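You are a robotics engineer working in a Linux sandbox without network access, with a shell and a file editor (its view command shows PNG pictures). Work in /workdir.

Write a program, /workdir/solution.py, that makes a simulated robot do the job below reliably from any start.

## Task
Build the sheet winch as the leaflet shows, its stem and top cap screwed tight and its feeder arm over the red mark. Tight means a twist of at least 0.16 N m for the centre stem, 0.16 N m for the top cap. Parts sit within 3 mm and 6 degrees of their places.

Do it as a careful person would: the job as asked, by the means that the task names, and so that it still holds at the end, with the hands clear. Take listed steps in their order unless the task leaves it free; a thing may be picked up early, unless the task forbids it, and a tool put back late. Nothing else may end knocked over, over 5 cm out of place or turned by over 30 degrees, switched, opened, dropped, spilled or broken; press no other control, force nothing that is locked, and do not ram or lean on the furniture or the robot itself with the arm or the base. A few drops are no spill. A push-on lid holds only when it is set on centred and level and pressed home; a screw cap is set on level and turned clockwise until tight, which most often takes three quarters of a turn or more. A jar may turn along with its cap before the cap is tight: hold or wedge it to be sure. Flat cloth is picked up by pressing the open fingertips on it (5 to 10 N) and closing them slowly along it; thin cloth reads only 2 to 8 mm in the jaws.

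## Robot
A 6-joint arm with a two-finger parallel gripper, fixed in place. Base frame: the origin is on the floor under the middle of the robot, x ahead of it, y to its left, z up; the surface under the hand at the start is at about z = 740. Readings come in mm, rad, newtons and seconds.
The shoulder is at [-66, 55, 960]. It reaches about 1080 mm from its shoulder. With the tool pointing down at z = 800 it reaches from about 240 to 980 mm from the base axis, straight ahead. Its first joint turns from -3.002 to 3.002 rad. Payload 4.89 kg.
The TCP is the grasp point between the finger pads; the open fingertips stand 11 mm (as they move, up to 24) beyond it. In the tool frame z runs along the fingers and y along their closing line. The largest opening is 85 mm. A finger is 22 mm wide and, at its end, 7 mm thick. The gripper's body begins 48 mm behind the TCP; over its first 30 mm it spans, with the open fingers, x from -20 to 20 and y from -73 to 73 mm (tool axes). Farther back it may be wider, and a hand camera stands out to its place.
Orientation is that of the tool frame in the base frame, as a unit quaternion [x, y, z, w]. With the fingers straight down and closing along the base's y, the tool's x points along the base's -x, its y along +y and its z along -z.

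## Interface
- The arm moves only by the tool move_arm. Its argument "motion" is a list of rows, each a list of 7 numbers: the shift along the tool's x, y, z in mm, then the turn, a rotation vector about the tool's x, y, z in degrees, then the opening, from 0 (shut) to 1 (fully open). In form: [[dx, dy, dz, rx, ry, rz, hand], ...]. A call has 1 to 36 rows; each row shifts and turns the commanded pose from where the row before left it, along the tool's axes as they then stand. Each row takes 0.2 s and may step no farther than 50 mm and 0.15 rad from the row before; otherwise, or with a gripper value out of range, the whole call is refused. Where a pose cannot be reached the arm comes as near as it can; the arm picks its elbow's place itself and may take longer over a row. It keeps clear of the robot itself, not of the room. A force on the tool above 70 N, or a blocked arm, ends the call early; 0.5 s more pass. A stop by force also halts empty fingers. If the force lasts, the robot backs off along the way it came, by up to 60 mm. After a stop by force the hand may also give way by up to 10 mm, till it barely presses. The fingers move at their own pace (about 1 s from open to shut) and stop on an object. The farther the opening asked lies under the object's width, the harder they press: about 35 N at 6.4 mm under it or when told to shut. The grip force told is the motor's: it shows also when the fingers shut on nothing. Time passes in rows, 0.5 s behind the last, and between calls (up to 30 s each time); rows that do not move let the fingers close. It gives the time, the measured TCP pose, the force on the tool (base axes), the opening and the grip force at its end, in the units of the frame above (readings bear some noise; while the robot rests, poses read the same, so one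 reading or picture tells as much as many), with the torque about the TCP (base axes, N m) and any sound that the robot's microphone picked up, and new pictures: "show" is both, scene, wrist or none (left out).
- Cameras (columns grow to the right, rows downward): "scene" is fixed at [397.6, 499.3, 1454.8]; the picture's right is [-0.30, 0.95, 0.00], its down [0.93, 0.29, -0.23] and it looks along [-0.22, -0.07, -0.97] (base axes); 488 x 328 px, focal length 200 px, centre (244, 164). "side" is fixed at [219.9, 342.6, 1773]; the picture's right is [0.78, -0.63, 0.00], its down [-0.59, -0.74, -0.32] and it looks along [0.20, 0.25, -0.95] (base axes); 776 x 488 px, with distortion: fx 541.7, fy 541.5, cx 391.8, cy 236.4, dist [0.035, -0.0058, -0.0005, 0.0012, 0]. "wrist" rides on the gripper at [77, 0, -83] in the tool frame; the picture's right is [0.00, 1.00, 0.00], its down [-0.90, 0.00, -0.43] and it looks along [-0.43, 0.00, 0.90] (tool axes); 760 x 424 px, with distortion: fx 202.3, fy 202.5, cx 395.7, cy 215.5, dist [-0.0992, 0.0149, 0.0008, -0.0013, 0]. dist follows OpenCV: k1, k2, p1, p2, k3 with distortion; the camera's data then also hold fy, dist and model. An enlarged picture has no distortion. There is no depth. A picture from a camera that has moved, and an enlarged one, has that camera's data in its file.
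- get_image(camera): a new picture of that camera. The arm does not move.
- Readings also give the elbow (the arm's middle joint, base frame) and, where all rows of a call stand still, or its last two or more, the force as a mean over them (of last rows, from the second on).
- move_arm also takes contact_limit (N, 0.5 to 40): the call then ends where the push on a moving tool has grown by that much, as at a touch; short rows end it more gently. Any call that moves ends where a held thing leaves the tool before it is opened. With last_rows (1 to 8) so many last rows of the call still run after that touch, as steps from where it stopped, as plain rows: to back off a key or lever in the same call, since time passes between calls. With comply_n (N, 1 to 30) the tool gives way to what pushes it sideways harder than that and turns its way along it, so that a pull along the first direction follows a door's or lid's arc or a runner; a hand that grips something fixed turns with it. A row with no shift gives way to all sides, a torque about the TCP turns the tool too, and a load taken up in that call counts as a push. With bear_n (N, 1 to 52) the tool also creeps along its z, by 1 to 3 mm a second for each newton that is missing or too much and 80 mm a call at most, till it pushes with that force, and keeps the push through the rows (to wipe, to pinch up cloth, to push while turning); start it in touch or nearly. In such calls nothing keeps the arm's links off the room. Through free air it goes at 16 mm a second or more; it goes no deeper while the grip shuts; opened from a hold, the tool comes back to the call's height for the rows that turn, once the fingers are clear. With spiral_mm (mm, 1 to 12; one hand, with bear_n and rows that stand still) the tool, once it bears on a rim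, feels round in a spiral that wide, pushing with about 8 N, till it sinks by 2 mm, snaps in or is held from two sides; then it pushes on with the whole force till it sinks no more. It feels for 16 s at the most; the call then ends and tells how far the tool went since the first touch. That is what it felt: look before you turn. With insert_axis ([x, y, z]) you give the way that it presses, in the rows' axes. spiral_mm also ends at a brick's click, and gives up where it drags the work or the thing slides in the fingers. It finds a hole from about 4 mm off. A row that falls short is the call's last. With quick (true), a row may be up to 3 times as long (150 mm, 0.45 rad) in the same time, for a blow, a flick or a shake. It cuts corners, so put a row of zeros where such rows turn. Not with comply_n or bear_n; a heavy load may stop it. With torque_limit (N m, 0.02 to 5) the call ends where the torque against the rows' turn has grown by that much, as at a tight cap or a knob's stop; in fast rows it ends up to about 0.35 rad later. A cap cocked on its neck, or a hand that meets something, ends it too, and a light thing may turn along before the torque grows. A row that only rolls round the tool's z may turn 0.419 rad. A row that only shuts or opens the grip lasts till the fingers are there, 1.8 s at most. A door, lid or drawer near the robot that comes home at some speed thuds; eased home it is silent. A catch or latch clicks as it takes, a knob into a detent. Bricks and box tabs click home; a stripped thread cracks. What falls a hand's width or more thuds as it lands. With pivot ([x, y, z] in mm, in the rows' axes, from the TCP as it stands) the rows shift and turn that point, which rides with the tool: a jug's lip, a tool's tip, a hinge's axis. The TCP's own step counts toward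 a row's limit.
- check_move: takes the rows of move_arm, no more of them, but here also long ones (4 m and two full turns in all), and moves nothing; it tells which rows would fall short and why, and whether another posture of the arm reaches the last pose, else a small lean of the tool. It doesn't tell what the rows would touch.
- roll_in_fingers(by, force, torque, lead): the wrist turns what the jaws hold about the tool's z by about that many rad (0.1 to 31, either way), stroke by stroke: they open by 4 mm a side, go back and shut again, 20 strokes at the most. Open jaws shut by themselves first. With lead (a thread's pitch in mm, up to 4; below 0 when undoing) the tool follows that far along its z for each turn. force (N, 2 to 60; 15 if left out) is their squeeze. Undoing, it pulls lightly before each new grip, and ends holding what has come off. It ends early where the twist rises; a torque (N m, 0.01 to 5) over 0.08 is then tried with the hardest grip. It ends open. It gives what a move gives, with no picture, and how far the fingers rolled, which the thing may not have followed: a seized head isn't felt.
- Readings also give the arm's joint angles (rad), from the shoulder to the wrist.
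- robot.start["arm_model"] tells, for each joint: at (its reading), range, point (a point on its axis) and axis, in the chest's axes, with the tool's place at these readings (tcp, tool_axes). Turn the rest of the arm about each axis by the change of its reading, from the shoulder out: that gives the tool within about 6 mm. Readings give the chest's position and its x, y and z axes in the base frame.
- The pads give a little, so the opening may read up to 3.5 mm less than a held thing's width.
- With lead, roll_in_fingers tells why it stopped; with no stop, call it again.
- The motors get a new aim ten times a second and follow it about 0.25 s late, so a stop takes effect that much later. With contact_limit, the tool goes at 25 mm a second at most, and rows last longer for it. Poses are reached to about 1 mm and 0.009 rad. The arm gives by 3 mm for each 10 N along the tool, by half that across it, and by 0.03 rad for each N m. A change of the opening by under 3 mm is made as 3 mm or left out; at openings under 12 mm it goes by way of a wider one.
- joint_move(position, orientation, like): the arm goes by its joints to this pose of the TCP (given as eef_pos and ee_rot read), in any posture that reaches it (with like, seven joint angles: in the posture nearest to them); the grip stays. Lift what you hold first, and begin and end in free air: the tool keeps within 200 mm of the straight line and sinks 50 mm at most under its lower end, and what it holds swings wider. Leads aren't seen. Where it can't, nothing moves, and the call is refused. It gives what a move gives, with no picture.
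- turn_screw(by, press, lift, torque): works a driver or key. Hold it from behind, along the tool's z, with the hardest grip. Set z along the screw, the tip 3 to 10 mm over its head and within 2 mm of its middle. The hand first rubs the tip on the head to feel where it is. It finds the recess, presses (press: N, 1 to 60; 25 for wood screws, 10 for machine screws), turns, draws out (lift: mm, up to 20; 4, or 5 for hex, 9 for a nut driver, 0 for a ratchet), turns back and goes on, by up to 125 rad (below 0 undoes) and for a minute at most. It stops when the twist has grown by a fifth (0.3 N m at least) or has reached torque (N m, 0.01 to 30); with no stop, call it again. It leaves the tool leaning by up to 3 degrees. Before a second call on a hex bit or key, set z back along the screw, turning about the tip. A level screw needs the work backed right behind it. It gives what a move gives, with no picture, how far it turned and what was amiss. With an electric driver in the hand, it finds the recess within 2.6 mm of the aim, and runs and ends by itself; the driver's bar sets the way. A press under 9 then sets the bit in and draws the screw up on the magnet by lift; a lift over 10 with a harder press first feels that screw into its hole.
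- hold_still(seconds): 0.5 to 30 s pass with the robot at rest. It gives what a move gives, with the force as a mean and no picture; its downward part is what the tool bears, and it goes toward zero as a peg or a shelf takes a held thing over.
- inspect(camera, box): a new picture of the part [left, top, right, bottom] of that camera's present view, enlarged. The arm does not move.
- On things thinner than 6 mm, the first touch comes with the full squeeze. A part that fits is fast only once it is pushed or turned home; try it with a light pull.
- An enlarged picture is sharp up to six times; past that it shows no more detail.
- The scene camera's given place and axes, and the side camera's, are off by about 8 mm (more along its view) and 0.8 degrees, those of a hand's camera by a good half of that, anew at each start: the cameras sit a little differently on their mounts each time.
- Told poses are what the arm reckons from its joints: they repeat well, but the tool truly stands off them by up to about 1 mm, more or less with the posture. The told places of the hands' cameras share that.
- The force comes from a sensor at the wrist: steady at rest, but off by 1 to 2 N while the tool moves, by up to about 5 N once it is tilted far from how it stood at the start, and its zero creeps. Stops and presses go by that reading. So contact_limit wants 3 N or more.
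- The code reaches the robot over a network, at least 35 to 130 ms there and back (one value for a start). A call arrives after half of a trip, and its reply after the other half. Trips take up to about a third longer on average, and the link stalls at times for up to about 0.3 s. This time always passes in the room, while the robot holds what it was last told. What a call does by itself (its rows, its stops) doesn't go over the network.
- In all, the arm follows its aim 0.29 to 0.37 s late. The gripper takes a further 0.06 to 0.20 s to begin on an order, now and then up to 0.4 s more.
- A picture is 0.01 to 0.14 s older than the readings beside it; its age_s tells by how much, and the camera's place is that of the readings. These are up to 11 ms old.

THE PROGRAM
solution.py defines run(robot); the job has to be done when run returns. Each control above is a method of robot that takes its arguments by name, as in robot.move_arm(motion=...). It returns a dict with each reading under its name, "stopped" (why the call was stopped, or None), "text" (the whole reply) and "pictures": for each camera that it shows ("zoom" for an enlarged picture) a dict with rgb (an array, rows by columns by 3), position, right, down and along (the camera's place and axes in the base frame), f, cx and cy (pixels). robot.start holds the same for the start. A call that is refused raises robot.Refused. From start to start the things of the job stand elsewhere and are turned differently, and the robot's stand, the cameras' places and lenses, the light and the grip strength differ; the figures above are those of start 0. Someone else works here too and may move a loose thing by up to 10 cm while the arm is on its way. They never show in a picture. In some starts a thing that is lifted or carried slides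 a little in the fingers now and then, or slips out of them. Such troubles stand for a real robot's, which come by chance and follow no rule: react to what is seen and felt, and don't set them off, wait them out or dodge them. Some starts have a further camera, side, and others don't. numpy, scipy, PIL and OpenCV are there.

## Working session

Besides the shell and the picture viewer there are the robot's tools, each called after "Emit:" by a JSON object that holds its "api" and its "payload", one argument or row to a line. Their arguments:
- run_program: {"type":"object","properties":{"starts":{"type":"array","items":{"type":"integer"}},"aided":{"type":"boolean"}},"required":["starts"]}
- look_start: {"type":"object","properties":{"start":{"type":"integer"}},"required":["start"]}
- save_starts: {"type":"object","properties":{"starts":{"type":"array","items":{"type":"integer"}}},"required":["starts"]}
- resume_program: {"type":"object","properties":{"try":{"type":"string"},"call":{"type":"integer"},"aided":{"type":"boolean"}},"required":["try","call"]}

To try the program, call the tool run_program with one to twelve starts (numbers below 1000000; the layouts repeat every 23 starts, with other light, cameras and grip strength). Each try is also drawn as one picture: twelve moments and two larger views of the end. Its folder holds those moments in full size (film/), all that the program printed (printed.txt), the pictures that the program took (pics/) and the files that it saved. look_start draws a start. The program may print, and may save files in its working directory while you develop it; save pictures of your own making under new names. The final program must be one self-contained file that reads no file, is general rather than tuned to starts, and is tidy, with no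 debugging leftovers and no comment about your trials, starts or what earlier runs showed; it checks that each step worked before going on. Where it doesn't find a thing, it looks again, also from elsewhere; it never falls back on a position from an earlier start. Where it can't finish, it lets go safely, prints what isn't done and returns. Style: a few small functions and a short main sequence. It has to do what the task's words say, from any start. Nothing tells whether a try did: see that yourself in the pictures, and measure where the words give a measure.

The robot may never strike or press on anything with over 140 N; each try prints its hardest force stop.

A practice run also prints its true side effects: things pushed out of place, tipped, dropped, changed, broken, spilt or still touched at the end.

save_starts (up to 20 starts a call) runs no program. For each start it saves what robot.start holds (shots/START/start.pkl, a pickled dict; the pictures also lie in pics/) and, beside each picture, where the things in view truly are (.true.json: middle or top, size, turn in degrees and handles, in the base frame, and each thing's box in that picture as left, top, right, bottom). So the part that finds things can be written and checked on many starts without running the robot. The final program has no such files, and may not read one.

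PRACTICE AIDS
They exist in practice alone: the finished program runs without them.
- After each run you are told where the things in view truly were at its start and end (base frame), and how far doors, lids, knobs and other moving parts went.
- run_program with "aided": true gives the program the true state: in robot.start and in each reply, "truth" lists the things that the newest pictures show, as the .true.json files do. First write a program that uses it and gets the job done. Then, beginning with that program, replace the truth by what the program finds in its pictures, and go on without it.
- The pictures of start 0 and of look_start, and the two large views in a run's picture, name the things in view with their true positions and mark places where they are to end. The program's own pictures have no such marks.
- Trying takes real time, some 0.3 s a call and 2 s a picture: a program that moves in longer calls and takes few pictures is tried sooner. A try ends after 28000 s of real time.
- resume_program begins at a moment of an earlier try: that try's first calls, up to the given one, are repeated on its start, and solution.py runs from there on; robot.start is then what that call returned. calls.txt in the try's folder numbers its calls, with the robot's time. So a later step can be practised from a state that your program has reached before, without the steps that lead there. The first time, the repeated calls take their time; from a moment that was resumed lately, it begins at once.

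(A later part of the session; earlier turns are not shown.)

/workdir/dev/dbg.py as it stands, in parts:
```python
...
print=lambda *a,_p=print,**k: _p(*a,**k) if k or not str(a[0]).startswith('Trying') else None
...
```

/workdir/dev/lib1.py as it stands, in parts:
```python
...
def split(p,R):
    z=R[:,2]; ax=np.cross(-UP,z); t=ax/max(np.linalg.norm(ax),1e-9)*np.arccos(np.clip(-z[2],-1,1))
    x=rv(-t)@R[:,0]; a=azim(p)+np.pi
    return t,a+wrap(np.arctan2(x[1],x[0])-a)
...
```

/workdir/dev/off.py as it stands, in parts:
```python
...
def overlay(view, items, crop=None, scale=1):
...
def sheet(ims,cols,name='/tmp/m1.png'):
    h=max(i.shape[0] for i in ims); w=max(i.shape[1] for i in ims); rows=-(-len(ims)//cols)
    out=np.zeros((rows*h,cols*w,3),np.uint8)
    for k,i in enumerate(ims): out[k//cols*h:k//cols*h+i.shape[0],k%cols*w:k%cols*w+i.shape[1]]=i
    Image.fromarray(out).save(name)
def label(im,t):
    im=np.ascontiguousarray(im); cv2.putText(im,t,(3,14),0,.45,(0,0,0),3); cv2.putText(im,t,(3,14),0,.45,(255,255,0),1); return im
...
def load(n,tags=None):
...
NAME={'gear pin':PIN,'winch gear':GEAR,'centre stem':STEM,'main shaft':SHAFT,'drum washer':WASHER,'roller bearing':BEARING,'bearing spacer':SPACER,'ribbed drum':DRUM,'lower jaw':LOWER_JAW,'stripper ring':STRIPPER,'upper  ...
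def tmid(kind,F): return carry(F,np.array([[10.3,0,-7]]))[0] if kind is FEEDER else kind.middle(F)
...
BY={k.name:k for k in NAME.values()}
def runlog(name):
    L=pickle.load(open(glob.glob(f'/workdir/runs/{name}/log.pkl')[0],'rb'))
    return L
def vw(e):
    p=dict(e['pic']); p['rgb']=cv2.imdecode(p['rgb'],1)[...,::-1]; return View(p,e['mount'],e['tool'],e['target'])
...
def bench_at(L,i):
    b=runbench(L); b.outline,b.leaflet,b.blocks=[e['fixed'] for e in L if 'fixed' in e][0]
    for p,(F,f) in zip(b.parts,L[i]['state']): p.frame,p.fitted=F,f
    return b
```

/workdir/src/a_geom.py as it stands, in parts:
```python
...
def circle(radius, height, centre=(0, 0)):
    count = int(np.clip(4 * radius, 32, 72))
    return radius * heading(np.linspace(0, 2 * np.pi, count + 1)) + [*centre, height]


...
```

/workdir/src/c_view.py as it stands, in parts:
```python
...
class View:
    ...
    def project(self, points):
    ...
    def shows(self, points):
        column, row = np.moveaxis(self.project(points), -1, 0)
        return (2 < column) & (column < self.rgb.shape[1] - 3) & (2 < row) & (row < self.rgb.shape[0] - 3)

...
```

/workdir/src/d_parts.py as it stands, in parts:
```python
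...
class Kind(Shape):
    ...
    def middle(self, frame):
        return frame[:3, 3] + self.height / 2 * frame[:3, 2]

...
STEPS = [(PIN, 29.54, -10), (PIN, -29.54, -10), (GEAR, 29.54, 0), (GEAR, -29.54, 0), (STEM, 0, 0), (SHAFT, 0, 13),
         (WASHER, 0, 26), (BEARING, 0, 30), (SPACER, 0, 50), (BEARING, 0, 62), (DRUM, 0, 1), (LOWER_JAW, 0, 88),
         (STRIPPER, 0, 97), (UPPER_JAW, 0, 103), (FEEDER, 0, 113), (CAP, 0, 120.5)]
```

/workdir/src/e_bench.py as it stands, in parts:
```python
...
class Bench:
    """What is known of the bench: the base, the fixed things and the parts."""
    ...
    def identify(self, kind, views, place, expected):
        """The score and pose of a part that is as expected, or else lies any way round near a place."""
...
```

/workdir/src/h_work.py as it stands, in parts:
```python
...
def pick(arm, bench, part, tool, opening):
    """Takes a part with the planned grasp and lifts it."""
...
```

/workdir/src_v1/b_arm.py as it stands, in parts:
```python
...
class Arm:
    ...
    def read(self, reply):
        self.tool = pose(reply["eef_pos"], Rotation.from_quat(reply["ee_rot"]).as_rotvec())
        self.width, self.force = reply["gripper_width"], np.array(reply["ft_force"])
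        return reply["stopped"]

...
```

```bash
cd /workdir; cat > dev/lg.sh <<'E'
# lg.sh run from-pattern lines
awk -v p="$2" 'index($0,p){f=1} f' runs/$1/log.txt | sed 's/true-est/t-e/; s/stopped in row//; s/    */ /g' | cut -c1-${4:-170} | head -${3:-40}
E
sh dev/lg.sh 018_start3 "== 5" 24; echo; sh dev/lg.sh 018_start5 "== 5" 50
```

```text
[  739  1116] == 5 main shaft
[  747  1125] ident main shaft exp [192. 695. 744.] 1.29 tilt 1 t-e [ 0.3  2.3 -0.6] tilt 0 yaw -50.0 z [744.0, 871.0] (0s)
[  766  1144] picked slant -0.0 tool 0.9 open 36.8 w 22.4 roll 0.01 grasp [  0.2  -0.2 140.8] score 0.84 t-e [ 0.1  0.4 -0.5] tilt 0 yaw -50.0 z [744.0, 871.0]
[  769  1148] stop:  F [-1.  -0.7 -0.7] z 1048.4 w 34.8 ['heard: thud']
[  770  1148] FORCED DROP at [339.9 493.6 971. ] 11/11
[  770  1148] !! TROUBLE dropped
[  779  1213] ident main shaft any [329. 365. 740.] 0.56 tilt 89 t-e [ -1.8 -11.1  -0.1] tilt 93 yaw -5.0 z [737.0, 772.0] (56s)
[  816  1244] stop:  1: touch F [-0.7  0.4  0.3] z 771.5 w 36.5 
[  820  1247] !! TROUBLE the fingers did not get hold of the main shaft
[  829  1265] ident main shaft exp [328. 355. 744.] 0.72 tilt 88 t-e [ -2.4 -11.5  -0.3] tilt 93 yaw -5.0 z [736.0, 772.0] (9s)
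[  848  1283] !! TROUBLE the fingers did not get hold of the main shaft
[  858  1338] ident main shaft exp [327. 355. 744.] 0.61 tilt 88 t-e [ -2.6 -11.3  -0.7] tilt 93 yaw -5.0 z [736.0, 772.0] (43s)
[  890  1367] stop:  9: touch F [-2. 0. 1.8] z 789.6 w 0.0 
[  894  1371] dragged main shaft tool 0.0 F [-0.6  0.8  0.3]
[  905  1421] ident main shaft exp [296. 322. 744.] 0.59 tilt 89 t-e [-1.4  0.1 -0.1] tilt 89 yaw -3.0 z [737.0, 763.0] (37s)
[  942  1448] picked slant -89.8 tool -1.4 open 36.8 w 22.0 roll 2.04 grasp [-15.6 2.9 127. ] score 0.36 t-e [-1.6  0.3 -0.3] tilt 89 yaw -3.0 z [737.0, 763.0]
[  942  1448] !! TROUBLE the main shaft has to be taken another way
[  942  1450] in hand: moved [-2.3  0.6 27.8] slant -76.0 share 0.43/0.53 t-e [-1.4 -0.9 -3.3] tilt 73 yaw -1.0 z [739.0, 798.0]
[  952  1463] released z 776.4 tilt 76 F [-0.8  0.2  0.4]
[  952  1463] laid down
[  960  1538] ident main shaft exp [419. 174. 740.] 0.57 tilt 89 t-e [ 0.1 -0.7 -0.1] tilt 89 yaw 90.0 z [734.0, 766.0] (66s)
[  995  1567] picked slant -44.9 tool 43.6 open 36.8 w 22.4 roll 0.05 grasp [-13.1 0.2 138.7] score 0.48 t-e [-0.2 -2.  -0.7] tilt 89 yaw 90.0 z [734.0, 766.0]
[ 1000  1577] in hand: moved [12. -0. -2.] slant -50.2 share 0.14/0.32 t-e [29.3 26.7 17.6] tilt 36 yaw 145.0 z [921.0, 1040.0]
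[ 1011  1591] stop:  4: touch F [-0.3  1.8 -0.9] z 923.3 w 22.0 

[  920  1375] == 5 main shaft
[  929  1386] ident main shaft exp [251. 889. 744.] 0.94 tilt 1 t-e [ 0.7  0.1 -0.6] tilt 0 yaw -50.0 z [744.0, 871.0] (0s)
[  948  1411] picked slant -9.9 tool -10.0 open 36.8 w 22.3 roll -0.05 grasp [  0.3  -1.1 142.2] score 0.83 t-e [ 0.2 -0.8 -0.5] tilt 0 yaw -50.0 z [744.0, 871.0]
[  950  1414] stop:  F [-0.1  0.2  0.4] z 1052.5 w 34.7 ['heard: thud']
[  951  1415] stop:  F [-0.2  0. 0.3] z 1053.0 w 34.7 ['heard: thud']
[  951  1415] FORCED DROP at [297.9 637.5 974.3] 9/12
[  951  1415] !! TROUBLE dropped
[  960  1491] ident main shaft any [532. 558. 740.] 0.68 tilt 89 t-e [ 0.3 -0.3 -0.1] tilt 89 yaw 152.0 z [736.0, 764.0] (65s)
[  994  1519] stop:  9: touch F [ 0.1 -0.8  0.2] z 774.8 w 36.4 
[  994  1519] !! TROUBLE the fingers did not get hold of the main shaft
[ 1003  1529] ident main shaft exp [526. 559. 740.] 0.82 tilt 88 t-e [ 0.3 -0.3 -0.5] tilt 89 yaw 152.0 z [736.0, 764.0] (0s)
[ 1015  1542] stop:  9: touch F [-0.3 -0.6  1.9] z 785.8 w 0.0 
[ 1019  1547] dragged main shaft tool 0.1 F [ 0.  -0.6  0.7]
[ 1031  1606] ident main shaft exp [487. 582. 740.] 0.60 tilt 89 t-e [ 0.7 -0.3 -0.1] tilt 89 yaw -47.0 z [733.0, 767.0] (46s)
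[ 1063  1627] stop:  9: touch F [ 0.6 -0.8  0.3] z 776.2 w 37.3 
[ 1063  1627] !! TROUBLE the fingers did not get hold of the main shaft
[ 1072  1639] ident main shaft exp [518. 562. 740.] 0.87 tilt 88 t-e [ 0.8 -0.3 -0.7] tilt 89 yaw -47.0 z [733.0, 767.0] (1s)
[ 1083  1652] stop:  8: touch F [-0.3  0.1  2.9] z 781.5 w 29.5 
[ 1083  1652] !! TROUBLE the fingers did not get hold of the main shaft
[ 1091  1663] ident main shaft exp [518. 562. 740.] 0.85 tilt 88 t-e [ 0.9 -0.5 -0.6] tilt 89 yaw -47.0 z [733.0, 767.0] (1s)
[ 1104  1682] stop:  9: touch F [ 0.8 -0.1  2.1] z 785.7 w 0.0 
[ 1108  1687] dragged main shaft tool 0.0 F [ 0.7 -0.3  0.5]
[ 1120  1724] ident main shaft exp [475. 574. 740.] 0.60 tilt 89 t-e [ 0.3 -0.2 -0.1] tilt 89 yaw -44.0 z [737.0, 762.0] (24s)
[ 1154  1753] stop:  4: the held thing left the tool; the commanded pose is now the measured one F [ 1.  -0.5  0.4] z 801.9 w 10.4 
[ 1154  1753] !! TROUBLE the arm was stopped on its way
[ 1164  1836] ident main shaft any [517. 557. 740.] 0.65 tilt 89 t-e [ 0.8 -0.2 -0.1] tilt 89 yaw -53.0 z [736.0, 765.0] (70s)
[ 1196  1863] stop:  9: touch F [ 0.2 -1. 0.8] z 775.1 w 36.7 
[ 1196  1863] !! TROUBLE the fingers did not get hold of the main shaft
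[ 1205  1877] ident main shaft exp [519. 561. 740.] 0.92 tilt 88 t-e [ 0.8 -0.2 -0.6] tilt 89 yaw -53.0 z [736.0, 765.0] (1s)
[ 1216  1893] stop:  9: touch F [ 0.6 -0.1  2.2] z 785.5 w 0.0 
[ 1221  1898] dragged main shaft tool -0.1 F [ 0.3 -0.3  0.9]
[ 1232  1970] ident main shaft exp [476. 573. 740.] 0.58 tilt 89 t-e [ 0.2 -0.1 -0.1] tilt 89 yaw -45.0 z [733.0, 766.0] (56s)
[ 1267  1994] picked slant 48.9 tool -39.6 open 36.8 w 22.3 roll -0.09 grasp [-14.1 0.  140.2] score 0.74 t-e [ 0.  -0.8 -0.2] tilt 89 yaw -45.0 z [733.0, 766.0]
[ 1272  2002] in hand: moved [16. 0.  19.3] slant 37.7 share 0.69/0.71 t-e [-14.4  -8.1 8.3] tilt 27 yaw -82.0 z [914.0, 1040.0]
[ 1285  2017] stop:  36: touch F [-0.1  0.4 -0.4] z 935.2 w 22.3 
[ 1289  2023] in hand: moved [9.  0.  5.2] slant 33.0 share 0.60/0.64 t-e [-18.2 -10.2 7.3] tilt 25 yaw -82.0 z [915.0, 1042.0]
[ 1301  2037] stop:  36: touch F [ 0.1 -0.2 -0.7] z 936.5 w 22.3 
[ 1305  2044] in hand: moved [0.1 0.  1. ] slant 32.8 share 0.57/0.58 t-e [-22.2 -12.4 7.9] tilt 24 yaw -81.0 z [914.0, 1042.0]
[ 1316  2057] stop:  36: touch F [-0.2 -0.3 -1.4] z 935.2 w 22.3 
[ 1320  2064] in hand: moved [0.2 0.  0.9] slant 32.5 share 0.57/0.59 t-e [-21.7 -11.7 7.9] tilt 24 yaw -80.0 z [914.0, 1042.0]
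[ 1334  2078] stop:  36: touch F [ 0.2 -0.1 -0.2] z 934.4 w 22.3 
[ 1338  2085] in hand: moved [10.8  0. 6. ] slant 27.0 share 0.51/0.55 t-e [-15.8  -8.5 6.8] tilt 24 yaw -79.0 z [915.0, 1042.0]
[ 1350  2101] stop:  35: touch F [-0.2 -0.8  0.1] z 940.2 w 22.3 
[ 1354  2109] in hand: moved [-22.4  -0.1 -13.2] slant 38.4 share 0.36/0.48 t-e [-32.6 -18.9 7. ] tilt 22 yaw -77.0 z [914.0, 1042.0]
[ 1367  2128] stop:  36: touch F [ 0.4  0.2 -0.8] z 938.3 w 22.0 
[ 1372  2137] in hand: moved [8.5 0.  6.2] slant 33.9 share 0.37/0.60 t-e [-24.4 -13.7  12. ] tilt 32 yaw -74.0 z [922.0, 1044.0]
[ 1383  2155] stop:  35: touch F [ 0.1  0.4 -0.3] z 939.1 w 22.0 
[ 1388  2163] in hand: moved [-19.5  -0.  -16.4] slant 45.3 share 0.40/0.43 t-e [-39.7 -22.3  10.9] tilt 31 yaw -73.0 z [923.0, 1045.0]
[ 1405  2188] stop:  3: touch F [-1.3 -0.5  0.4] z 928.2 w 22.0 
[ 1407  2192] !! TROUBLE the main shaft would not go on
```

```bash
cd /workdir && sh dev/lg.sh 018_start7 "== 4" 26; echo; sh dev/lg.sh 018_start9 "== 4" 26; echo;  sh dev/lg.sh 018_start1 "== 14" 36
```

```text
[  284 573] == 4 centre stem
[  292 583] ident centre stem exp [310. 545. 740.] 1.28 tilt 97 t-e [ 2.4 -0.4  0.2] tilt 96 yaw 25.0 z [728.0, 791.0] (0s)
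[  307 601] picked slant -48.8 tool 47.9 open 33.4 w 26.9 roll 1.76 grasp [-13.7  -0.4  75.9] score 0.84 t-e [ 1.6 -0.6  0.3] tilt 96 yaw 25.0 z [728.0, 791.0]
[  313 611] FORCED DROP at [436.4 464.5 876.8] 18/21
[  313 611] !! TROUBLE dropped
[  323 652] ident centre stem exp [444. 460. 762.] 0.11 tilt 96 t-e [-17.6 2.8  66.3] tilt 0 yaw 45.0 z [776.0, 902.0] (27s)
[  368 690] survey
[  376 738] ident centre stem any [380. 460. 747.] 0.12 tilt 30 t-e [ 8.8  5.6 11.4] tilt 0 yaw 45.0 z [776.0, 902.0] (39s)
[  407 798] ident centre stem any [444. 524. 747.] 0.07 tilt 16 t-e [-8.9 -3.  27.8] tilt 0 yaw 45.0 z [776.0, 902.0] (41s)
[  438 866] ident centre stem any [444. 397. 747.] 0.06 tilt 48 t-e [-8.9 43.7 34. ] tilt 0 yaw 45.0 z [776.0, 902.0] (45s)
[  469 918] ident centre stem any [507. 460. 747.] 0.08 tilt 14 t-e [-41.9  24. 27.7] tilt 0 yaw 45.0 z [776.0, 902.0] (28s)
[  498 977] ident centre stem any [444. 460. 769.] 0.07 tilt 96 t-e [-13.6 6. 54.2] tilt 0 yaw 45.0 z [776.0, 902.0] (36s)
[  546  1024] survey
[  568  1052] survey
[  568  1053] !! TROUBLE the centre stem was not found
[  581  1112] ident centre stem exp [444. 460. 762.] 0.11 tilt 96 t-e [-17.7 2.9  66.2] tilt 0 yaw 45.0 z [776.0, 902.0] (46s)
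[  629  1150] survey
[  637  1222] ident centre stem any [380. 460. 747.] 0.09 tilt 31 t-e [ 8.4  5.4 13. ] tilt 0 yaw 45.0 z [776.0, 902.0] (64s)
[  670  1304] ident centre stem any [444. 524. 747.] 0.08 tilt 16 t-e [-8.2 -2.7 27.8] tilt 0 yaw 45.0 z [776.0, 902.0] (58s)
[  702  1375] ident centre stem any [444. 397. 747.] 0.09 tilt 31 t-e [-23.3  40.9  36.3] tilt 0 yaw 45.0 z [776.0, 902.0] (48s)
[  735  1449] ident centre stem any [507. 460. 747.] 0.07 tilt 0 t-e [-37.4  37.9  15.8] tilt 0 yaw 45.0 z [776.0, 902.0] (49s)
[  765  1542] ident centre stem any [444. 460. 769.] 0.08 tilt 14 t-e [-9. 4. 0.3] tilt 0 yaw 45.0 z [776.0, 902.0] (71s)
[  812  1587] survey
[  834  1621] survey
[  834  1622] !! TROUBLE the centre stem was not found
[  848  1716] ident centre stem exp [444. 460. 762.] 0.09 tilt 96 t-e [-7.6 19.1 37.2] tilt 0 yaw 45.0 z [776.0, 902.0] (80s)

[  286 551] == 4 centre stem
[  294 567] ident centre stem exp [579. 421. 740.] 1.03 tilt 96 t-e [0.4 0.2 0.2] tilt 96 yaw -73.0 z [719.0, 800.0] (4s)
[  312 584] picked slant -48.9 tool 47.1 open 40.4 w 26.8 roll 0.16 grasp [-13.9 0. 76.5] score 0.89 t-e [0.2 0.1 0.5] tilt 96 yaw -73.0 z [719.0, 800.0]
[  318 592] FORCED DROP at [590.3 109.4 861.6] 20/20
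[  318 592] !! TROUBLE dropped
[  327 634] ident centre stem exp [589. 109. 762.] 0.19 tilt 1 t-e [0.8 1.6 3.3] tilt 5 yaw -158.0 z [773.0, 903.0] (32s)
[  373 672] survey
[  381 726] ident centre stem any [544. 154. 747.] 0.10 tilt 44 t-e [ 30.9 -23. 36.8] tilt 5 yaw -158.0 z [773.0, 903.0] (44s)
[  412 799] ident centre stem any [634. 155. 747.] 0.09 tilt 15 t-e [ -0.2 -18.3 5.7] tilt 5 yaw -158.0 z [773.0, 903.0] (52s)
[  444 850] ident centre stem any [544.  64. 747.] 0.07 tilt 96 t-e [11.6  8.1 49.8] tilt 5 yaw -158.0 z [773.0, 903.0] (27s)
[  474 906] ident centre stem any [634.  65. 747.] 0.08 tilt 16 t-e [-0.3 21.9 26.8] tilt 5 yaw -158.0 z [773.0, 903.0] (32s)
[  505 961] ident centre stem any [589. 109. 769.] 0.11 tilt 0 t-e [ 2.5 -8.1 15.3] tilt 5 yaw -158.0 z [773.0, 903.0] (33s)
[  551  1003] survey
[  573  1031] survey
[  573  1032] !! TROUBLE the centre stem was not found
[  586  1082] ident centre stem exp [589. 109. 762.] 0.22 tilt 1 t-e [0.8 1.7 3.6] tilt 5 yaw -158.0 z [773.0, 903.0] (37s)
[  631  1120] survey
[  639  1185] ident centre stem any [544. 154. 747.] 0.10 tilt 44 t-e [ 30.6 -22.9  36.7] tilt 5 yaw -158.0 z [773.0, 903.0] (55s)
[  671  1263] ident centre stem any [634. 155. 747.] 0.09 tilt 14 t-e [ -5.1 -24.5  12.2] tilt 5 yaw -158.0 z [773.0, 903.0] (55s)
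[  701  1330] ident centre stem any [544.  64. 747.] 0.07 tilt 15 t-e [44.7  2.4 33.3] tilt 5 yaw -158.0 z [773.0, 903.0] (45s)
[  733  1402] ident centre stem any [634.  65. 747.] 0.08 tilt 16 t-e [-0.3 21.8 26.8] tilt 5 yaw -158.0 z [773.0, 903.0] (48s)
[  762  1494] ident centre stem any [589. 109. 769.] 0.18 tilt 0 t-e [ 2.7 -6.6 15.2] tilt 5 yaw -158.0 z [773.0, 903.0] (72s)
[  809  1538] survey
[  831  1570] survey
[  831  1572] !! TROUBLE the centre stem was not found
[  844  1669] ident centre stem exp [589. 109. 762.] 0.22 tilt 2 t-e [0.6 2.  6.2] tilt 5 yaw -158.0 z [773.0, 903.0] (84s)

[ 1726  2630] == 14 feeder arm
[ 1734  2641] ident feeder arm exp [597. 573. 740.] 1.07 tilt 18 t-e [-0.7 -0.6 -0.8] tilt 19 yaw 7.0 z [720.0, 768.0] (1s)
[ 1747  2657] picked slant -10.1 tool 7.7 open 61.3 w 48.0 roll -0.99 grasp [-0.1 -0.1 22.7] score 0.67 t-e [-0.6 -0.7 -0.5] tilt 19 yaw 7.0 z [720.0, 768.0]
[ 1752  2663] FORCED DROP at [481.9 495.3 945.2] 12/14
[ 1752  2663] !! TROUBLE dropped
[ 1760  2773] ident feeder arm exp [482. 496. 875.] 0.16 tilt 132 t-e [-24.  -45.9 -46.6] tilt 50 yaw -23.0 z [845.0, 923.0] (100s)
[ 1809  2817] survey
[ 1820  2922] ident feeder arm any [849. 633. 740.] 0.06 tilt 90 t-e [-417.4  -96.3  105.7] tilt 50 yaw -23.0 z [845.0, 923.0] (92s)
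[ 1856  3041] ident feeder arm any [553. 520. 740.] 0.20 tilt 63 t-e [-88.2 -10.9 119.6] tilt 50 yaw -23.0 z [845.0, 923.0] (93s)
[ 1891  3202] ident feeder arm any [418. 495. 747.] 0.22 tilt 90 t-e [ 69.3  -0.8 128.1] tilt 50 yaw -23.0 z [845.0, 923.0] (132s)
[ 1926  3366] ident feeder arm any [481. 559. 747.] 0.20 tilt 60 t-e [-18.5 -80.6 123.2] tilt 50 yaw -23.0 z [845.0, 923.0] (132s)
[ 1961  3503] ident feeder arm any [482. 432. 747.] 0.17 tilt 18 t-e [-21.4  63.4 139.5] tilt 50 yaw -23.0 z [845.0, 923.0] (111s)
[ 1996  3616] ident feeder arm any [545. 496. 747.] 0.20 tilt 16 t-e [-83.1 -22.6 138.9] tilt 50 yaw -23.0 z [845.0, 923.0] (85s)
[ 2031  3735] ident feeder arm any [482. 496. 891.] 0.18 tilt 135 t-e [-16.9 -27.6 -58.7] tilt 50 yaw -23.0 z [845.0, 923.0] (83s)
[ 2080  3799] survey
[ 2088  3920] ident feeder arm any [443. 539. 740.] 0.19 tilt 90 t-e [ 20.8 -76.8 121.9] tilt 50 yaw -23.0 z [845.0, 923.0] (108s)
[ 2124  4017] ident feeder arm any [574. 917. 740.] 0.19 tilt 90 t-e [-120.4 -440.8  120.4] tilt 50 yaw -23.0 z [845.0, 923.0] (63s)
[ 2160  4116] ident feeder arm any [418. 421. 740.] 0.24 tilt 90 t-e [ 70.6 4.1 116.6] tilt 50 yaw -23.0 z [845.0, 923.0] (64s)
[ 2209  4178] survey
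[ 2217  4261] ident feeder arm any [414. 502. 740.] 0.19 tilt 90 t-e [ 62.6 4.7 116.3] tilt 50 yaw -23.0 z [845.0, 923.0] (70s)
[ 2253  4376] ident feeder arm any [502. 566. 740.] 0.22 tilt 62 t-e [-18.1 -80.8 120. ] tilt 50 yaw -23.0 z [845.0, 923.0] (76s)
[ 2253  4376] !! TROUBLE the feeder arm was not found
[ 2290  4548] ident feeder arm any [451. 404. 740.] 0.16 tilt 17 t-e [  8.2  63.3 137.3] tilt 50 yaw -23.0 z [845.0, 923.0] (132s)
[ 2325  4652] ident feeder arm exp [482. 496. 875.] 0.18 tilt 59 t-e [ -7. -4.4 -22.2] tilt 50 yaw -23.0 z [845.0, 923.0] (70s)
[ 2374  4707] survey
[ 2385  4803] ident feeder arm any [849. 634. 740.] 0.05 tilt 90 t-e [-404.8 -114.4  103.5] tilt 50 yaw -23.0 z [845.0, 923.0] (82s)
[ 2422  4929] ident feeder arm any [548. 525. 740.] 0.25 tilt 63 t-e [-89.9  -9.1 119.4] tilt 50 yaw -23.0 z [845.0, 923.0] (98s)
[ 2456  5057] ident feeder arm any [418. 495. 747.] 0.26 tilt 90 t-e [ 41.1  -3.1 120.2] tilt 50 yaw -23.0 z [845.0, 923.0] (96s)
[ 2491  5180] ident feeder arm any [481. 559. 747.] 0.16 tilt 60 t-e [-18.7 -79.7 122.5] tilt 50 yaw -23.0 z [845.0, 923.0] (92s)
[ 2526  5269] ident feeder arm any [482. 432. 747.] 0.25 tilt 90 t-e [  4.6  33.  118.3] tilt 50 yaw -23.0 z [845.0, 923.0] (54s)
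[ 2562  5382] ident feeder arm any [545. 496. 747.] 0.19 tilt 17 t-e [-83.  -27.7 139.1] tilt 50 yaw -23.0 z [845.0, 923.0] (81s)
[ 2596  5506] ident feeder arm any [482. 496. 891.] 0.30 tilt 21 t-e [-19.7 -89.7 138.9] tilt 50 yaw -23.0 z [845.0, 923.0] (89s)
[ 2645  5565] survey
[ 2653  5630] ident feeder arm any [441. 537. 740.] 0.13 tilt 90 t-e [ 36.3 -67.1 113.4] tilt 50 yaw -23.0 z [845.0, 923.0] (54s)
[ 2689  5722] ident feeder arm any [567. 908. 740.] 0.22 tilt 90 t-e [ -95.5 -444.7  120.4] tilt 50 yaw -23.0 z [845.0, 923.0] (60s)
[ 2725  5827] ident feeder arm any [418. 420. 740.] 0.21 tilt 90 t-e [ 69. 5.  121.7] tilt 50 yaw -23.0 z [845.0, 923.0] (73s)
```

```bash
cd /workdir && for n in 1 2 3 4 5 6 7 9; do echo $n drops $(grep -c FORCED runs/018_start$n/log.txt) $(tail -1 runs/018_start$n/log.txt); done; cat > dev/pick.py <<'E'
# pick.py cols scale run:t[:tag] ...   the picture nearest each time
exec(open('dev/off.py').read())
cols,sc=int(sys.argv[1]),float(sys.argv[2]); ims=[]; C={}
for a in sys.argv[3:]:
    n,t,*tag=a.split(':'); L=C.setdefault(n,None) or runlog(n); C[n]=L
    i=min((i for i,e in enumerate(L) if not tag or tag[0] in e['tag']),key=lambda i:abs(L[i]['t']-float(t))); e=L[i]
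    ims.append(label(cv2.resize(overlay(vw(e),[(BY[k],F) for k,F in e.get('items',[])]),None,fx=sc,fy=sc,interpolation=cv2.INTER_AREA),f"{n} #{i} {e['tag']} {e['t']:.0f}"))
sheet(ims,cols)
E
python dev/pick.py 3 0.7 018_start3:779:seek 018_start3:812:pick 018_start3:1000:regard 018_start5:960:seek 018_start5:988:pick 018_start5:1272:regard 018_start7:323:seek 018_start9:327:seek 018_start1:1760:seek
```

```text
1 drops 13 [ 4015 9006] end 14
2 drops 14 [ 2285 4950] end 16
3 drops 4 [ 4372 8689] end 5
4 drops 16 [ 1611 2510] end 16
5 drops 5 [ 3167 5709] end 5
6 drops 5 [ 4930 9002] end 7
7 drops 2 [ 4156 8701] end 4
9 drops 1 [ 4140 8577] end 4
```

View /tmp/m1.png

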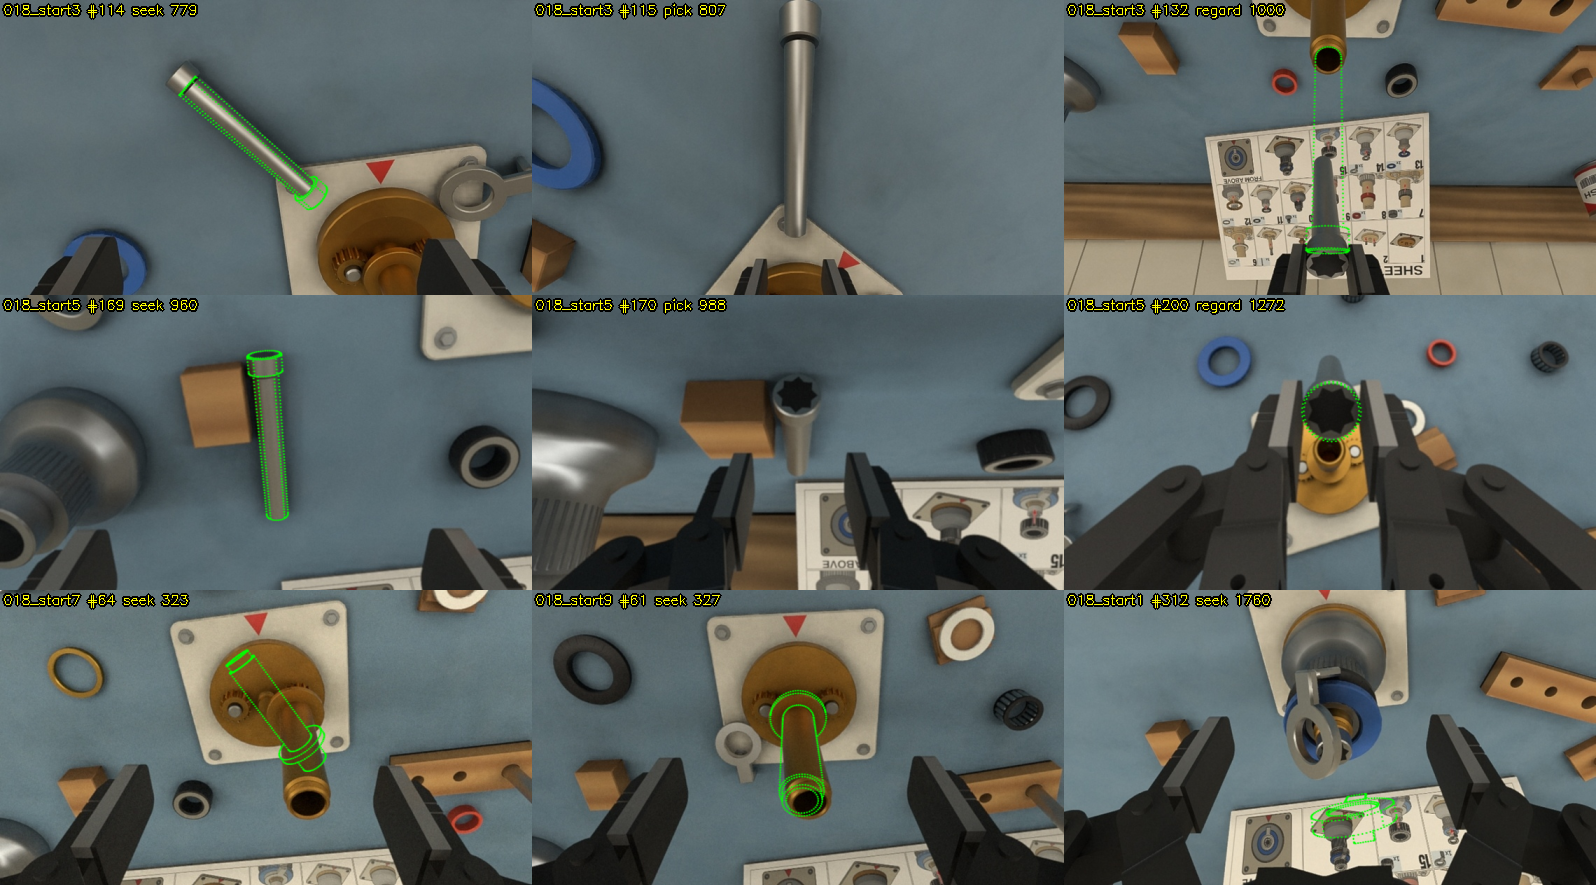

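```bash
cd /workdir && cat > /tmp/a.py <<'E'
exec(open('dev/off.py').read())
L=runlog('018_start5')
for e in L:
    if 955<e['t']<1270: print(int(e['t']),e['tag'],[(t['centre'],t['yaw']) for t in e['truth'] if t['name']=='main shaft'])
ims=[]
for i in (169,170,7,14):
    i=i if i>100 else [k for k,e in enumerate(L) if e['tag']=='survey'][i-5]
    b=bench_at(L,169); v=vw(L[i]); im=overlay(v,[])
    P=b.blocks[b.blocks[:,2]>760]
    for p in v.project(P[v.shows(P)]): cv2.circle(im,tuple(np.int32(p)),1,(0,255,0),-1)
    ims.append(im)
sheet(ims,2)
E
python /tmp/a.py
```

```text
957 seek [([526.0, 559.0, 750.0], 152.0)]
960 seek [([526.0, 559.0, 750.0], 152.0)]
988 pick [([526.0, 559.0, 750.0], 152.0)]
997 locate [([526.0, 559.0, 750.0], 152.0)]
1000 seek [([526.0, 559.0, 750.0], 152.0)]
1003 seek [([526.0, 559.0, 750.0], 152.0)]
1025 locate [([519.0, 562.0, 750.0], -47.0)]
1028 seek [([519.0, 562.0, 750.0], -47.0)]
1030 seek [([519.0, 562.0, 750.0], -47.0)]
1059 pick [([519.0, 562.0, 750.0], -47.0)]
1066 locate [([519.0, 562.0, 750.0], -47.0)]
1069 seek [([519.0, 562.0, 750.0], -47.0)]
1071 seek [([519.0, 562.0, 750.0], -47.0)]
1077 pick [([519.0, 562.0, 750.0], -47.0)]
1086 locate [([519.0, 562.0, 750.0], -47.0)]
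1089 seek [([519.0, 562.0, 750.0], -47.0)]
1091 seek [([519.0, 562.0, 750.0], -47.0)]
1114 locate [([504.0, 563.0, 750.0], -44.0)]
1117 seek [([504.0, 563.0, 750.0], -44.0)]
1119 seek [([504.0, 563.0, 750.0], -44.0)]
1145 pick [([504.0, 563.0, 750.0], -44.0)]
1157 locate [([520.0, 561.0, 750.0], -53.0)]
1161 seek [([520.0, 561.0, 750.0], -53.0)]
1163 seek [([520.0, 561.0, 750.0], -53.0)]
1192 pick [([520.0, 561.0, 750.0], -53.0)]
1199 locate [([520.0, 561.0, 750.0], -53.0)]
1202 seek [([520.0, 561.0, 750.0], -53.0)]
1204 seek [([520.0, 561.0, 750.0], -53.0)]
1226 locate [([506.0, 562.0, 750.0], -45.0)]
1229 seek [([506.0, 562.0, 750.0], -45.0)]
1232 seek [([506.0, 562.0, 750.0], -45.0)]
1259 pick [([506.0, 562.0, 750.0], -45.0)]
```

View /tmp/m1.png

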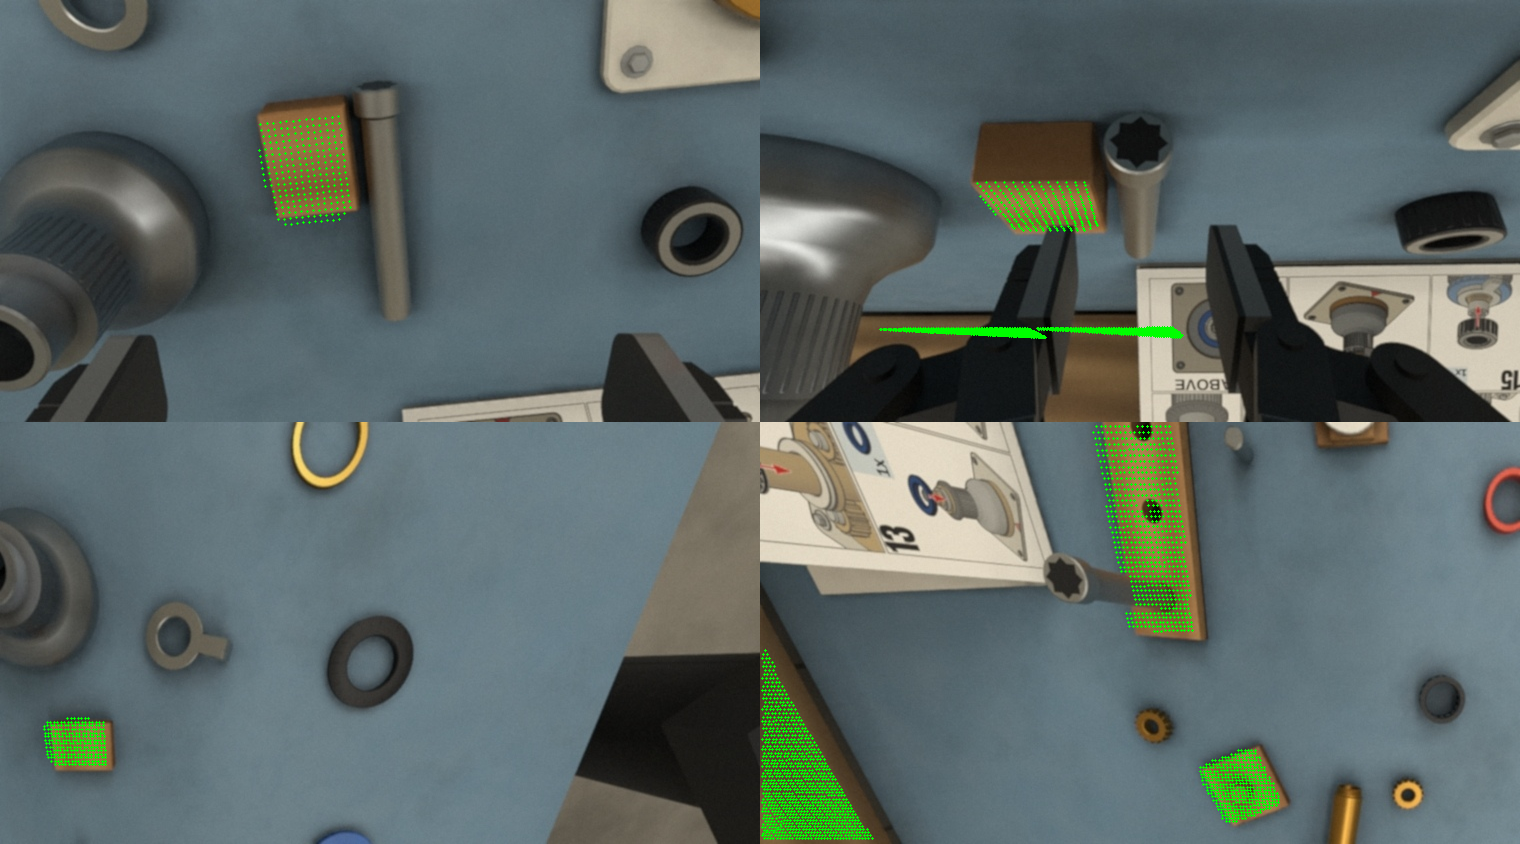

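```bash
cd /workdir && cat > dev/mkset.py <<'E'
exec(open('dev/off.py').read())
S=[]; seen=set()
for n in sys.argv[2:]:
    L=runlog(n); base=[e['bench'] for e in L if 'bench' in e][0]; fixed=[e['fixed'] for e in L if 'fixed' in e][0]
    for i,e in enumerate(L):
        if 'ident' not in e: continue
        kn,place,exp,s0,F0=e['ident']; k=BY[kn]
        known=[BY[kn].middle(F) for (F,f),st in zip(e['state'],STEPS) if F is not None and st[0] is k]
        T=[t for t in e['truth'] if NAME.get(t['name']) is k and all(np.linalg.norm(m-t['centre'])>6 for m in known)]
        T=[t for t in T if abs(np.array(t['centre'])-place)[:2].max()<50]
        if T:
            t=T[0]; key=(n,kn,tuple(np.round(np.array(t['centre'])/4)))
            if exp is not None and s0>0.72 and np.linalg.norm(tmid(k,F0)-t['centre'])<4: continue
            if t['centre'][2]-place[2]>k.reach+30: continue
        else: t=None; key=(n,kn,tuple(np.round(place/150)))
        if key in seen: continue
        seen.add(key); S.append(dict(run=n,i=i,views=[L[i-1],e],base=base,fixed=fixed,state=e['state'],ident=e['ident'],truth=t))
pickle.dump(S,open(sys.argv[1],'wb')); print(len(S),sum(s['truth'] is not None for s in S))
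E
python dev/mkset.py data/hard.pkl 017_start0 017_start3 017_start9 018_start1 018_start2 018_start3 018_start4 018_start5 018_start6 018_start7 018_start9
cat > dev/t32.py <<'E'
exec(open('dev/off.py').read())
S=pickle.load(open(sys.argv[1],'rb')); sel=sys.argv[2].split(','); ims=[]
def setup(d):
    b=Bench(*d['base']); b.outline,b.leaflet,b.blocks=d['fixed']
    for p,(F,f) in zip(b.parts,d['state']): p.frame,p.fitted=F,f
    return b,[vw(e) for e in d['views']]
def err(k,F,t):
    tilt=np.degrees(np.arccos(np.clip(F[2,2],-1,1))); e=min(abs(tilt-t['tilt']),abs(180-tilt-t['tilt'])) if k.reversible else abs(tilt-t['tilt'])
    return np.linalg.norm(tmid(k,F)-t['centre']),e
for j,d in enumerate(S):
    kn,place,exp,s0,F0=d['ident']; k=BY[kn]; t=d['truth']
    ok0=t is not None and F0 is not None and err(k,F0,t)[0]<4 and err(k,F0,t)[1]<8
    if sel==['list']: print(j,d['run'][2:],d['i'],kn,'neg' if t is None else f"tilt {t['tilt']} z {t['centre'][2]:.0f} {'ok' if ok0 else 'BAD'}",f'{s0:.2f}'); continue
    if not (kn in sel or str(j) in sel or sel==[f'p{j%2}'] and t or sel==[f'n{j%2}'] and not t): continue
    b,V=setup(d); t0=time.time(); s,F=b.identify(k,V,place,exp)
    e=(99,99) if t is None or F is None else err(k,F,t)
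    print(j,kn[-9:],'neg' if t is None else f"tilt {t['tilt']} {'ok' if e[0]<4 and e[1]<8 else 'BAD'} ({'ok' if ok0 else 'bad'}) err {e[0]:.1f} {e[1]:.0f}",f'{s:.2f} ({s0:.2f}) {time.time()-t0:.0f}s',flush=True)
    if F is not None and len(sel[0])>2 or sel[0].isdigit():
        for v in V: ims.append(label(overlay(v,[(k,F)],(k.middle(F) if t is None else np.array(t['centre'],float),k.reach+15,260),2),f"{j} {s:.2f}"))
if ims: sheet(ims,6)
E
python dev/t32.py data/hard.pkl list | awk '{printf "%s | ", $0; if (NR%3==0) print ""}' | sed 's/_start/s/g'
```

```text
168 104
0 7s0 28 gear pin tilt 0 z 754 ok 0.98 | 1 7s0 40 gear pin tilt 90 z 746 ok 0.69 | 2 7s0 47 gear tilt 0 z 747 ok 0.92 | 
3 7s0 54 gear tilt 180 z 747 ok 0.87 | 4 7s0 66 gear tilt 0 z 747 ok 0.44 | 5 7s0 78 centre stem neg 0.14 | 
6 7s0 92 centre stem tilt 97 z 760 ok 0.84 | 7 7s0 107 main shaft tilt 0 z 807 ok 0.61 | 8 7s0 136 drum washer tilt 0 z 750 ok 0.77 | 
9 7s0 148 bearing tilt 0 z 750 ok 0.76 | 10 7s3 28 gear pin tilt 90 z 746 ok 1.04 | 11 7s3 40 gear pin tilt 90 z 746 ok 0.93 | 
12 7s3 52 gear tilt 0 z 747 ok 0.96 | 13 7s3 64 gear neg 0.00 | 14 7s3 66 gear neg 0.21 | 
15 7s3 80 gear neg 0.00 | 16 7s3 82 gear tilt 140 z 765 ok 0.69 | 17 7s3 94 centre stem tilt 96 z 760 ok 0.99 | 
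18 7s3 109 main shaft neg 0.38 | 19 7s3 113 main shaft neg 0.23 | 20 7s3 119 main shaft neg 0.27 | 
21 7s9 28 gear pin neg 0.32 | 22 7s9 32 gear pin neg 0.53 | 23 8s1 36 gear pin tilt 90 z 746 ok 0.52 | 
24 8s1 38 gear pin neg 0.38 | 25 8s1 82 gear pin neg 0.08 | 26 8s1 86 gear pin neg 0.00 | 
27 8s1 88 gear pin neg 0.24 | 28 8s1 112 gear pin tilt 90 z 746 ok 0.76 | 29 8s1 119 gear pin tilt 90 z 746 ok 0.61 | 
30 8s1 123 gear pin tilt 90 z 746 ok 0.62 | 31 8s1 148 gear tilt 0 z 755 ok 0.96 | 32 8s1 160 centre stem neg 0.14 | 
33 8s1 174 centre stem tilt 96 z 760 ok 0.88 | 34 8s1 189 main shaft tilt 0 z 807 ok 0.82 | 35 8s1 201 drum washer neg 0.11 | 
36 8s1 215 drum washer tilt 180 z 742 ok 0.84 | 37 8s1 227 bearing tilt 0 z 750 ok 0.89 | 38 8s1 232 bearing tilt 0 z 802 ok 0.70 | 
39 8s1 239 red spacer tilt 0 z 746 ok 0.97 | 40 8s1 252 bearing tilt 0 z 750 ok 0.85 | 41 8s1 264 drum tilt 0 z 795 ok 0.89 | 
42 8s1 276 lower jaw tilt 0 z 744 ok 1.04 | 43 8s1 288 stripper ring tilt 180 z 743 ok 0.82 | 44 8s1 300 upper jaw tilt 14 z 874 ok 0.71 | 
45 8s1 312 feeder arm tilt 50 z 884 BAD 0.16 | 46 8s1 326 feeder arm neg 0.06 | 47 8s1 328 feeder arm neg 0.20 | 
48 8s1 330 feeder arm neg 0.22 | 49 8s1 332 feeder arm neg 0.20 | 50 8s1 354 feeder arm neg 0.19 | 
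51 8s1 518 feeder arm neg 0.24 | 52 8s2 28 gear pin neg 0.04 | 53 8s2 30 gear pin tilt 0 z 754 ok 1.04 | 
54 8s2 58 gear tilt 0 z 747 ok 0.89 | 55 8s2 75 centre stem tilt 96 z 760 ok 0.84 | 56 8s2 95 main shaft tilt 89 z 750 ok 0.59 | 
57 8s2 109 drum washer tilt 158 z 751 ok 0.74 | 58 8s2 114 drum washer neg 0.10 | 59 8s2 123 bearing tilt 180 z 758 ok 0.80 | 
60 8s2 128 bearing tilt 180 z 802 ok 0.70 | 61 8s2 142 bearing tilt 180 z 750 ok 0.77 | 62 8s2 154 drum tilt 7 z 801 BAD 0.38 | 
63 8s2 156 drum neg 0.16 | 64 8s2 172 drum neg 0.05 | 65 8s2 178 drum neg 0.06 | 
66 8s2 182 drum neg 0.29 | 67 8s2 226 upper jaw tilt 0 z 745 ok 0.27 | 68 8s2 244 lower jaw tilt 29 z 871 ok 0.64 | 
69 8s2 256 stripper ring tilt 0 z 743 ok 0.82 | 70 8s2 268 upper jaw tilt 0 z 745 ok 0.92 | 71 8s2 280 feeder arm tilt 0 z 894 ok 0.66 | 
72 8s2 292 top cap tilt 0 z 749 ok 1.06 | 73 8s3 28 gear pin tilt 90 z 746 ok 0.66 | 74 8s3 32 gear pin neg 0.04 | 
75 8s3 34 gear pin tilt 90 z 746 ok 0.69 | 76 8s3 40 gear pin tilt 90 z 768 BAD 0.00 | 77 8s3 42 gear pin neg 0.00 | 
78 8s3 44 gear pin neg 0.27 | 79 8s3 79 gear tilt 0 z 747 ok 0.92 | 80 8s3 99 centre stem tilt 96 z 760 ok 1.10 | 
81 8s3 114 main shaft tilt 93 z 754 BAD 0.56 | 82 8s3 118 main shaft tilt 93 z 754 BAD 0.72 | 83 8s3 125 main shaft tilt 89 z 750 ok 0.59 | 
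84 8s3 130 main shaft tilt 89 z 750 ok 0.57 | 85 8s3 136 main shaft tilt 6 z 839 BAD 0.37 | 86 8s3 152 main shaft neg 0.23 | 
87 8s3 154 main shaft neg 0.21 | 88 8s3 182 main shaft neg 0.21 | 89 8s3 184 main shaft neg 0.03 | 
90 8s3 353 main shaft tilt 89 z 750 ok 0.63 | 91 8s3 358 main shaft tilt 89 z 750 ok 0.61 | 92 8s4 28 gear pin tilt 90 z 746 ok 0.90 | 
93 8s4 40 gear pin tilt 90 z 746 ok 0.70 | 94 8s4 52 gear tilt 0 z 747 ok 0.84 | 95 8s4 64 gear tilt 0 z 747 ok 0.90 | 
96 8s4 76 centre stem tilt 96 z 760 ok 1.02 | 97 8s4 80 centre stem neg 0.13 | 98 8s4 94 centre stem tilt 96 z 760 ok 1.03 | 
99 8s4 109 main shaft tilt 0 z 807 ok 0.76 | 100 8s4 121 drum washer tilt 0 z 742 ok 0.87 | 101 8s4 133 bearing tilt 0 z 750 ok 0.87 | 
102 8s4 138 bearing tilt 0 z 802 ok 0.57 | 103 8s4 145 red spacer tilt 0 z 746 ok 0.96 | 104 8s4 150 red spacer tilt 0 z 818 ok 0.67 | 
105 8s4 157 bearing tilt 0 z 750 ok 0.83 | 106 8s4 169 drum tilt 0 z 795 ok 1.05 | 107 8s4 181 lower jaw tilt 16 z 754 ok 0.77 | 
108 8s4 193 stripper ring tilt 0 z 743 ok 0.74 | 109 8s4 212 feeder arm tilt 19 z 744 ok 0.91 | 110 8s4 224 top cap tilt 0 z 749 ok 1.03 | 
111 8s5 28 gear pin tilt 90 z 746 ok 0.87 | 112 8s5 32 gear pin tilt 90 z 746 ok 0.59 | 113 8s5 52 gear pin tilt 89 z 754 ok 0.77 | 
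114 8s5 70 gear tilt 52 z 782 ok 0.30 | 115 8s5 84 gear neg 0.01 | 116 8s5 86 gear neg 0.09 | 
117 8s5 88 gear neg 0.00 | 118 8s5 128 gear neg 0.01 | 119 8s5 148 centre stem tilt 96 z 760 ok 1.00 | 
120 8s5 152 centre stem tilt 96 z 759 ok 0.82 | 121 8s5 154 drum washer tilt 139 z 757 ok 0.71 | 122 8s5 169 main shaft tilt 89 z 750 ok 0.68 | 
123 8s5 176 main shaft tilt 89 z 750 ok 0.60 | 124 8s5 187 main shaft tilt 89 z 750 ok 0.60 | 125 8s5 198 main shaft tilt 89 z 750 ok 0.58 | 
126 8s5 211 main shaft tilt 89 z 750 ok 0.63 | 127 8s5 224 main shaft tilt 89 z 750 ok 0.46 | 128 8s5 230 main shaft tilt 89 z 750 ok 0.61 | 
129 8s5 243 main shaft tilt 89 z 750 BAD 0.51 | 130 8s5 247 main shaft neg 0.17 | 131 8s5 249 main shaft neg 0.28 | 
132 8s5 276 main shaft tilt 89 z 750 ok 0.40 | 133 8s5 304 main shaft tilt 89 z 750 ok 0.38 | 134 8s5 316 main shaft neg 0.07 | 
135 8s5 356 main shaft neg 0.18 | 136 8s6 28 gear pin tilt 90 z 746 ok 0.73 | 137 8s6 32 gear pin neg 0.22 | 
138 8s6 34 gear pin tilt 90 z 746 ok 0.65 | 139 8s6 38 gear pin tilt 90 z 746 ok 0.72 | 140 8s6 74 centre stem tilt 96 z 760 ok 0.98 | 
141 8s6 83 centre stem tilt 96 z 760 ok 1.05 | 142 8s6 98 main shaft tilt 87 z 756 ok 0.32 | 143 8s6 100 main shaft neg 0.28 | 
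144 8s6 114 main shaft neg 0.33 | 145 8s6 118 main shaft neg 0.18 | 146 8s6 128 main shaft neg 0.26 | 
147 8s6 148 main shaft neg 0.23 | 148 8s6 152 main shaft neg 0.00 | 149 8s6 187 drum washer tilt 0 z 756 ok 0.91 | 
150 8s6 191 drum washer tilt 24 z 752 ok 0.74 | 151 8s6 203 bearing neg 0.07 | 152 8s6 217 bearing neg 0.21 | 
153 8s6 221 bearing neg 0.00 | 154 8s6 223 bearing neg 0.11 | 155 8s6 225 bearing neg 0.00 | 
156 8s6 237 bearing neg 0.08 | 157 8s6 257 bearing neg 0.00 | 158 8s6 261 bearing neg 0.00 | 
159 8s6 267 bearing neg 0.12 | 160 8s6 378 bearing neg 0.31 | 161 8s6 384 bearing neg 0.38 | 
162 8s6 410 bearing neg 0.12 | 163 8s6 554 bearing neg 0.01 | 164 8s7 44 gear tilt 0 z 747 ok 0.88 | 
165 8s7 64 centre stem tilt 0 z 839 BAD 0.11 | 166 8s7 82 centre stem neg 0.06 | 167 8s9 61 centre stem tilt 5 z 838 ok 0.19 | 
```

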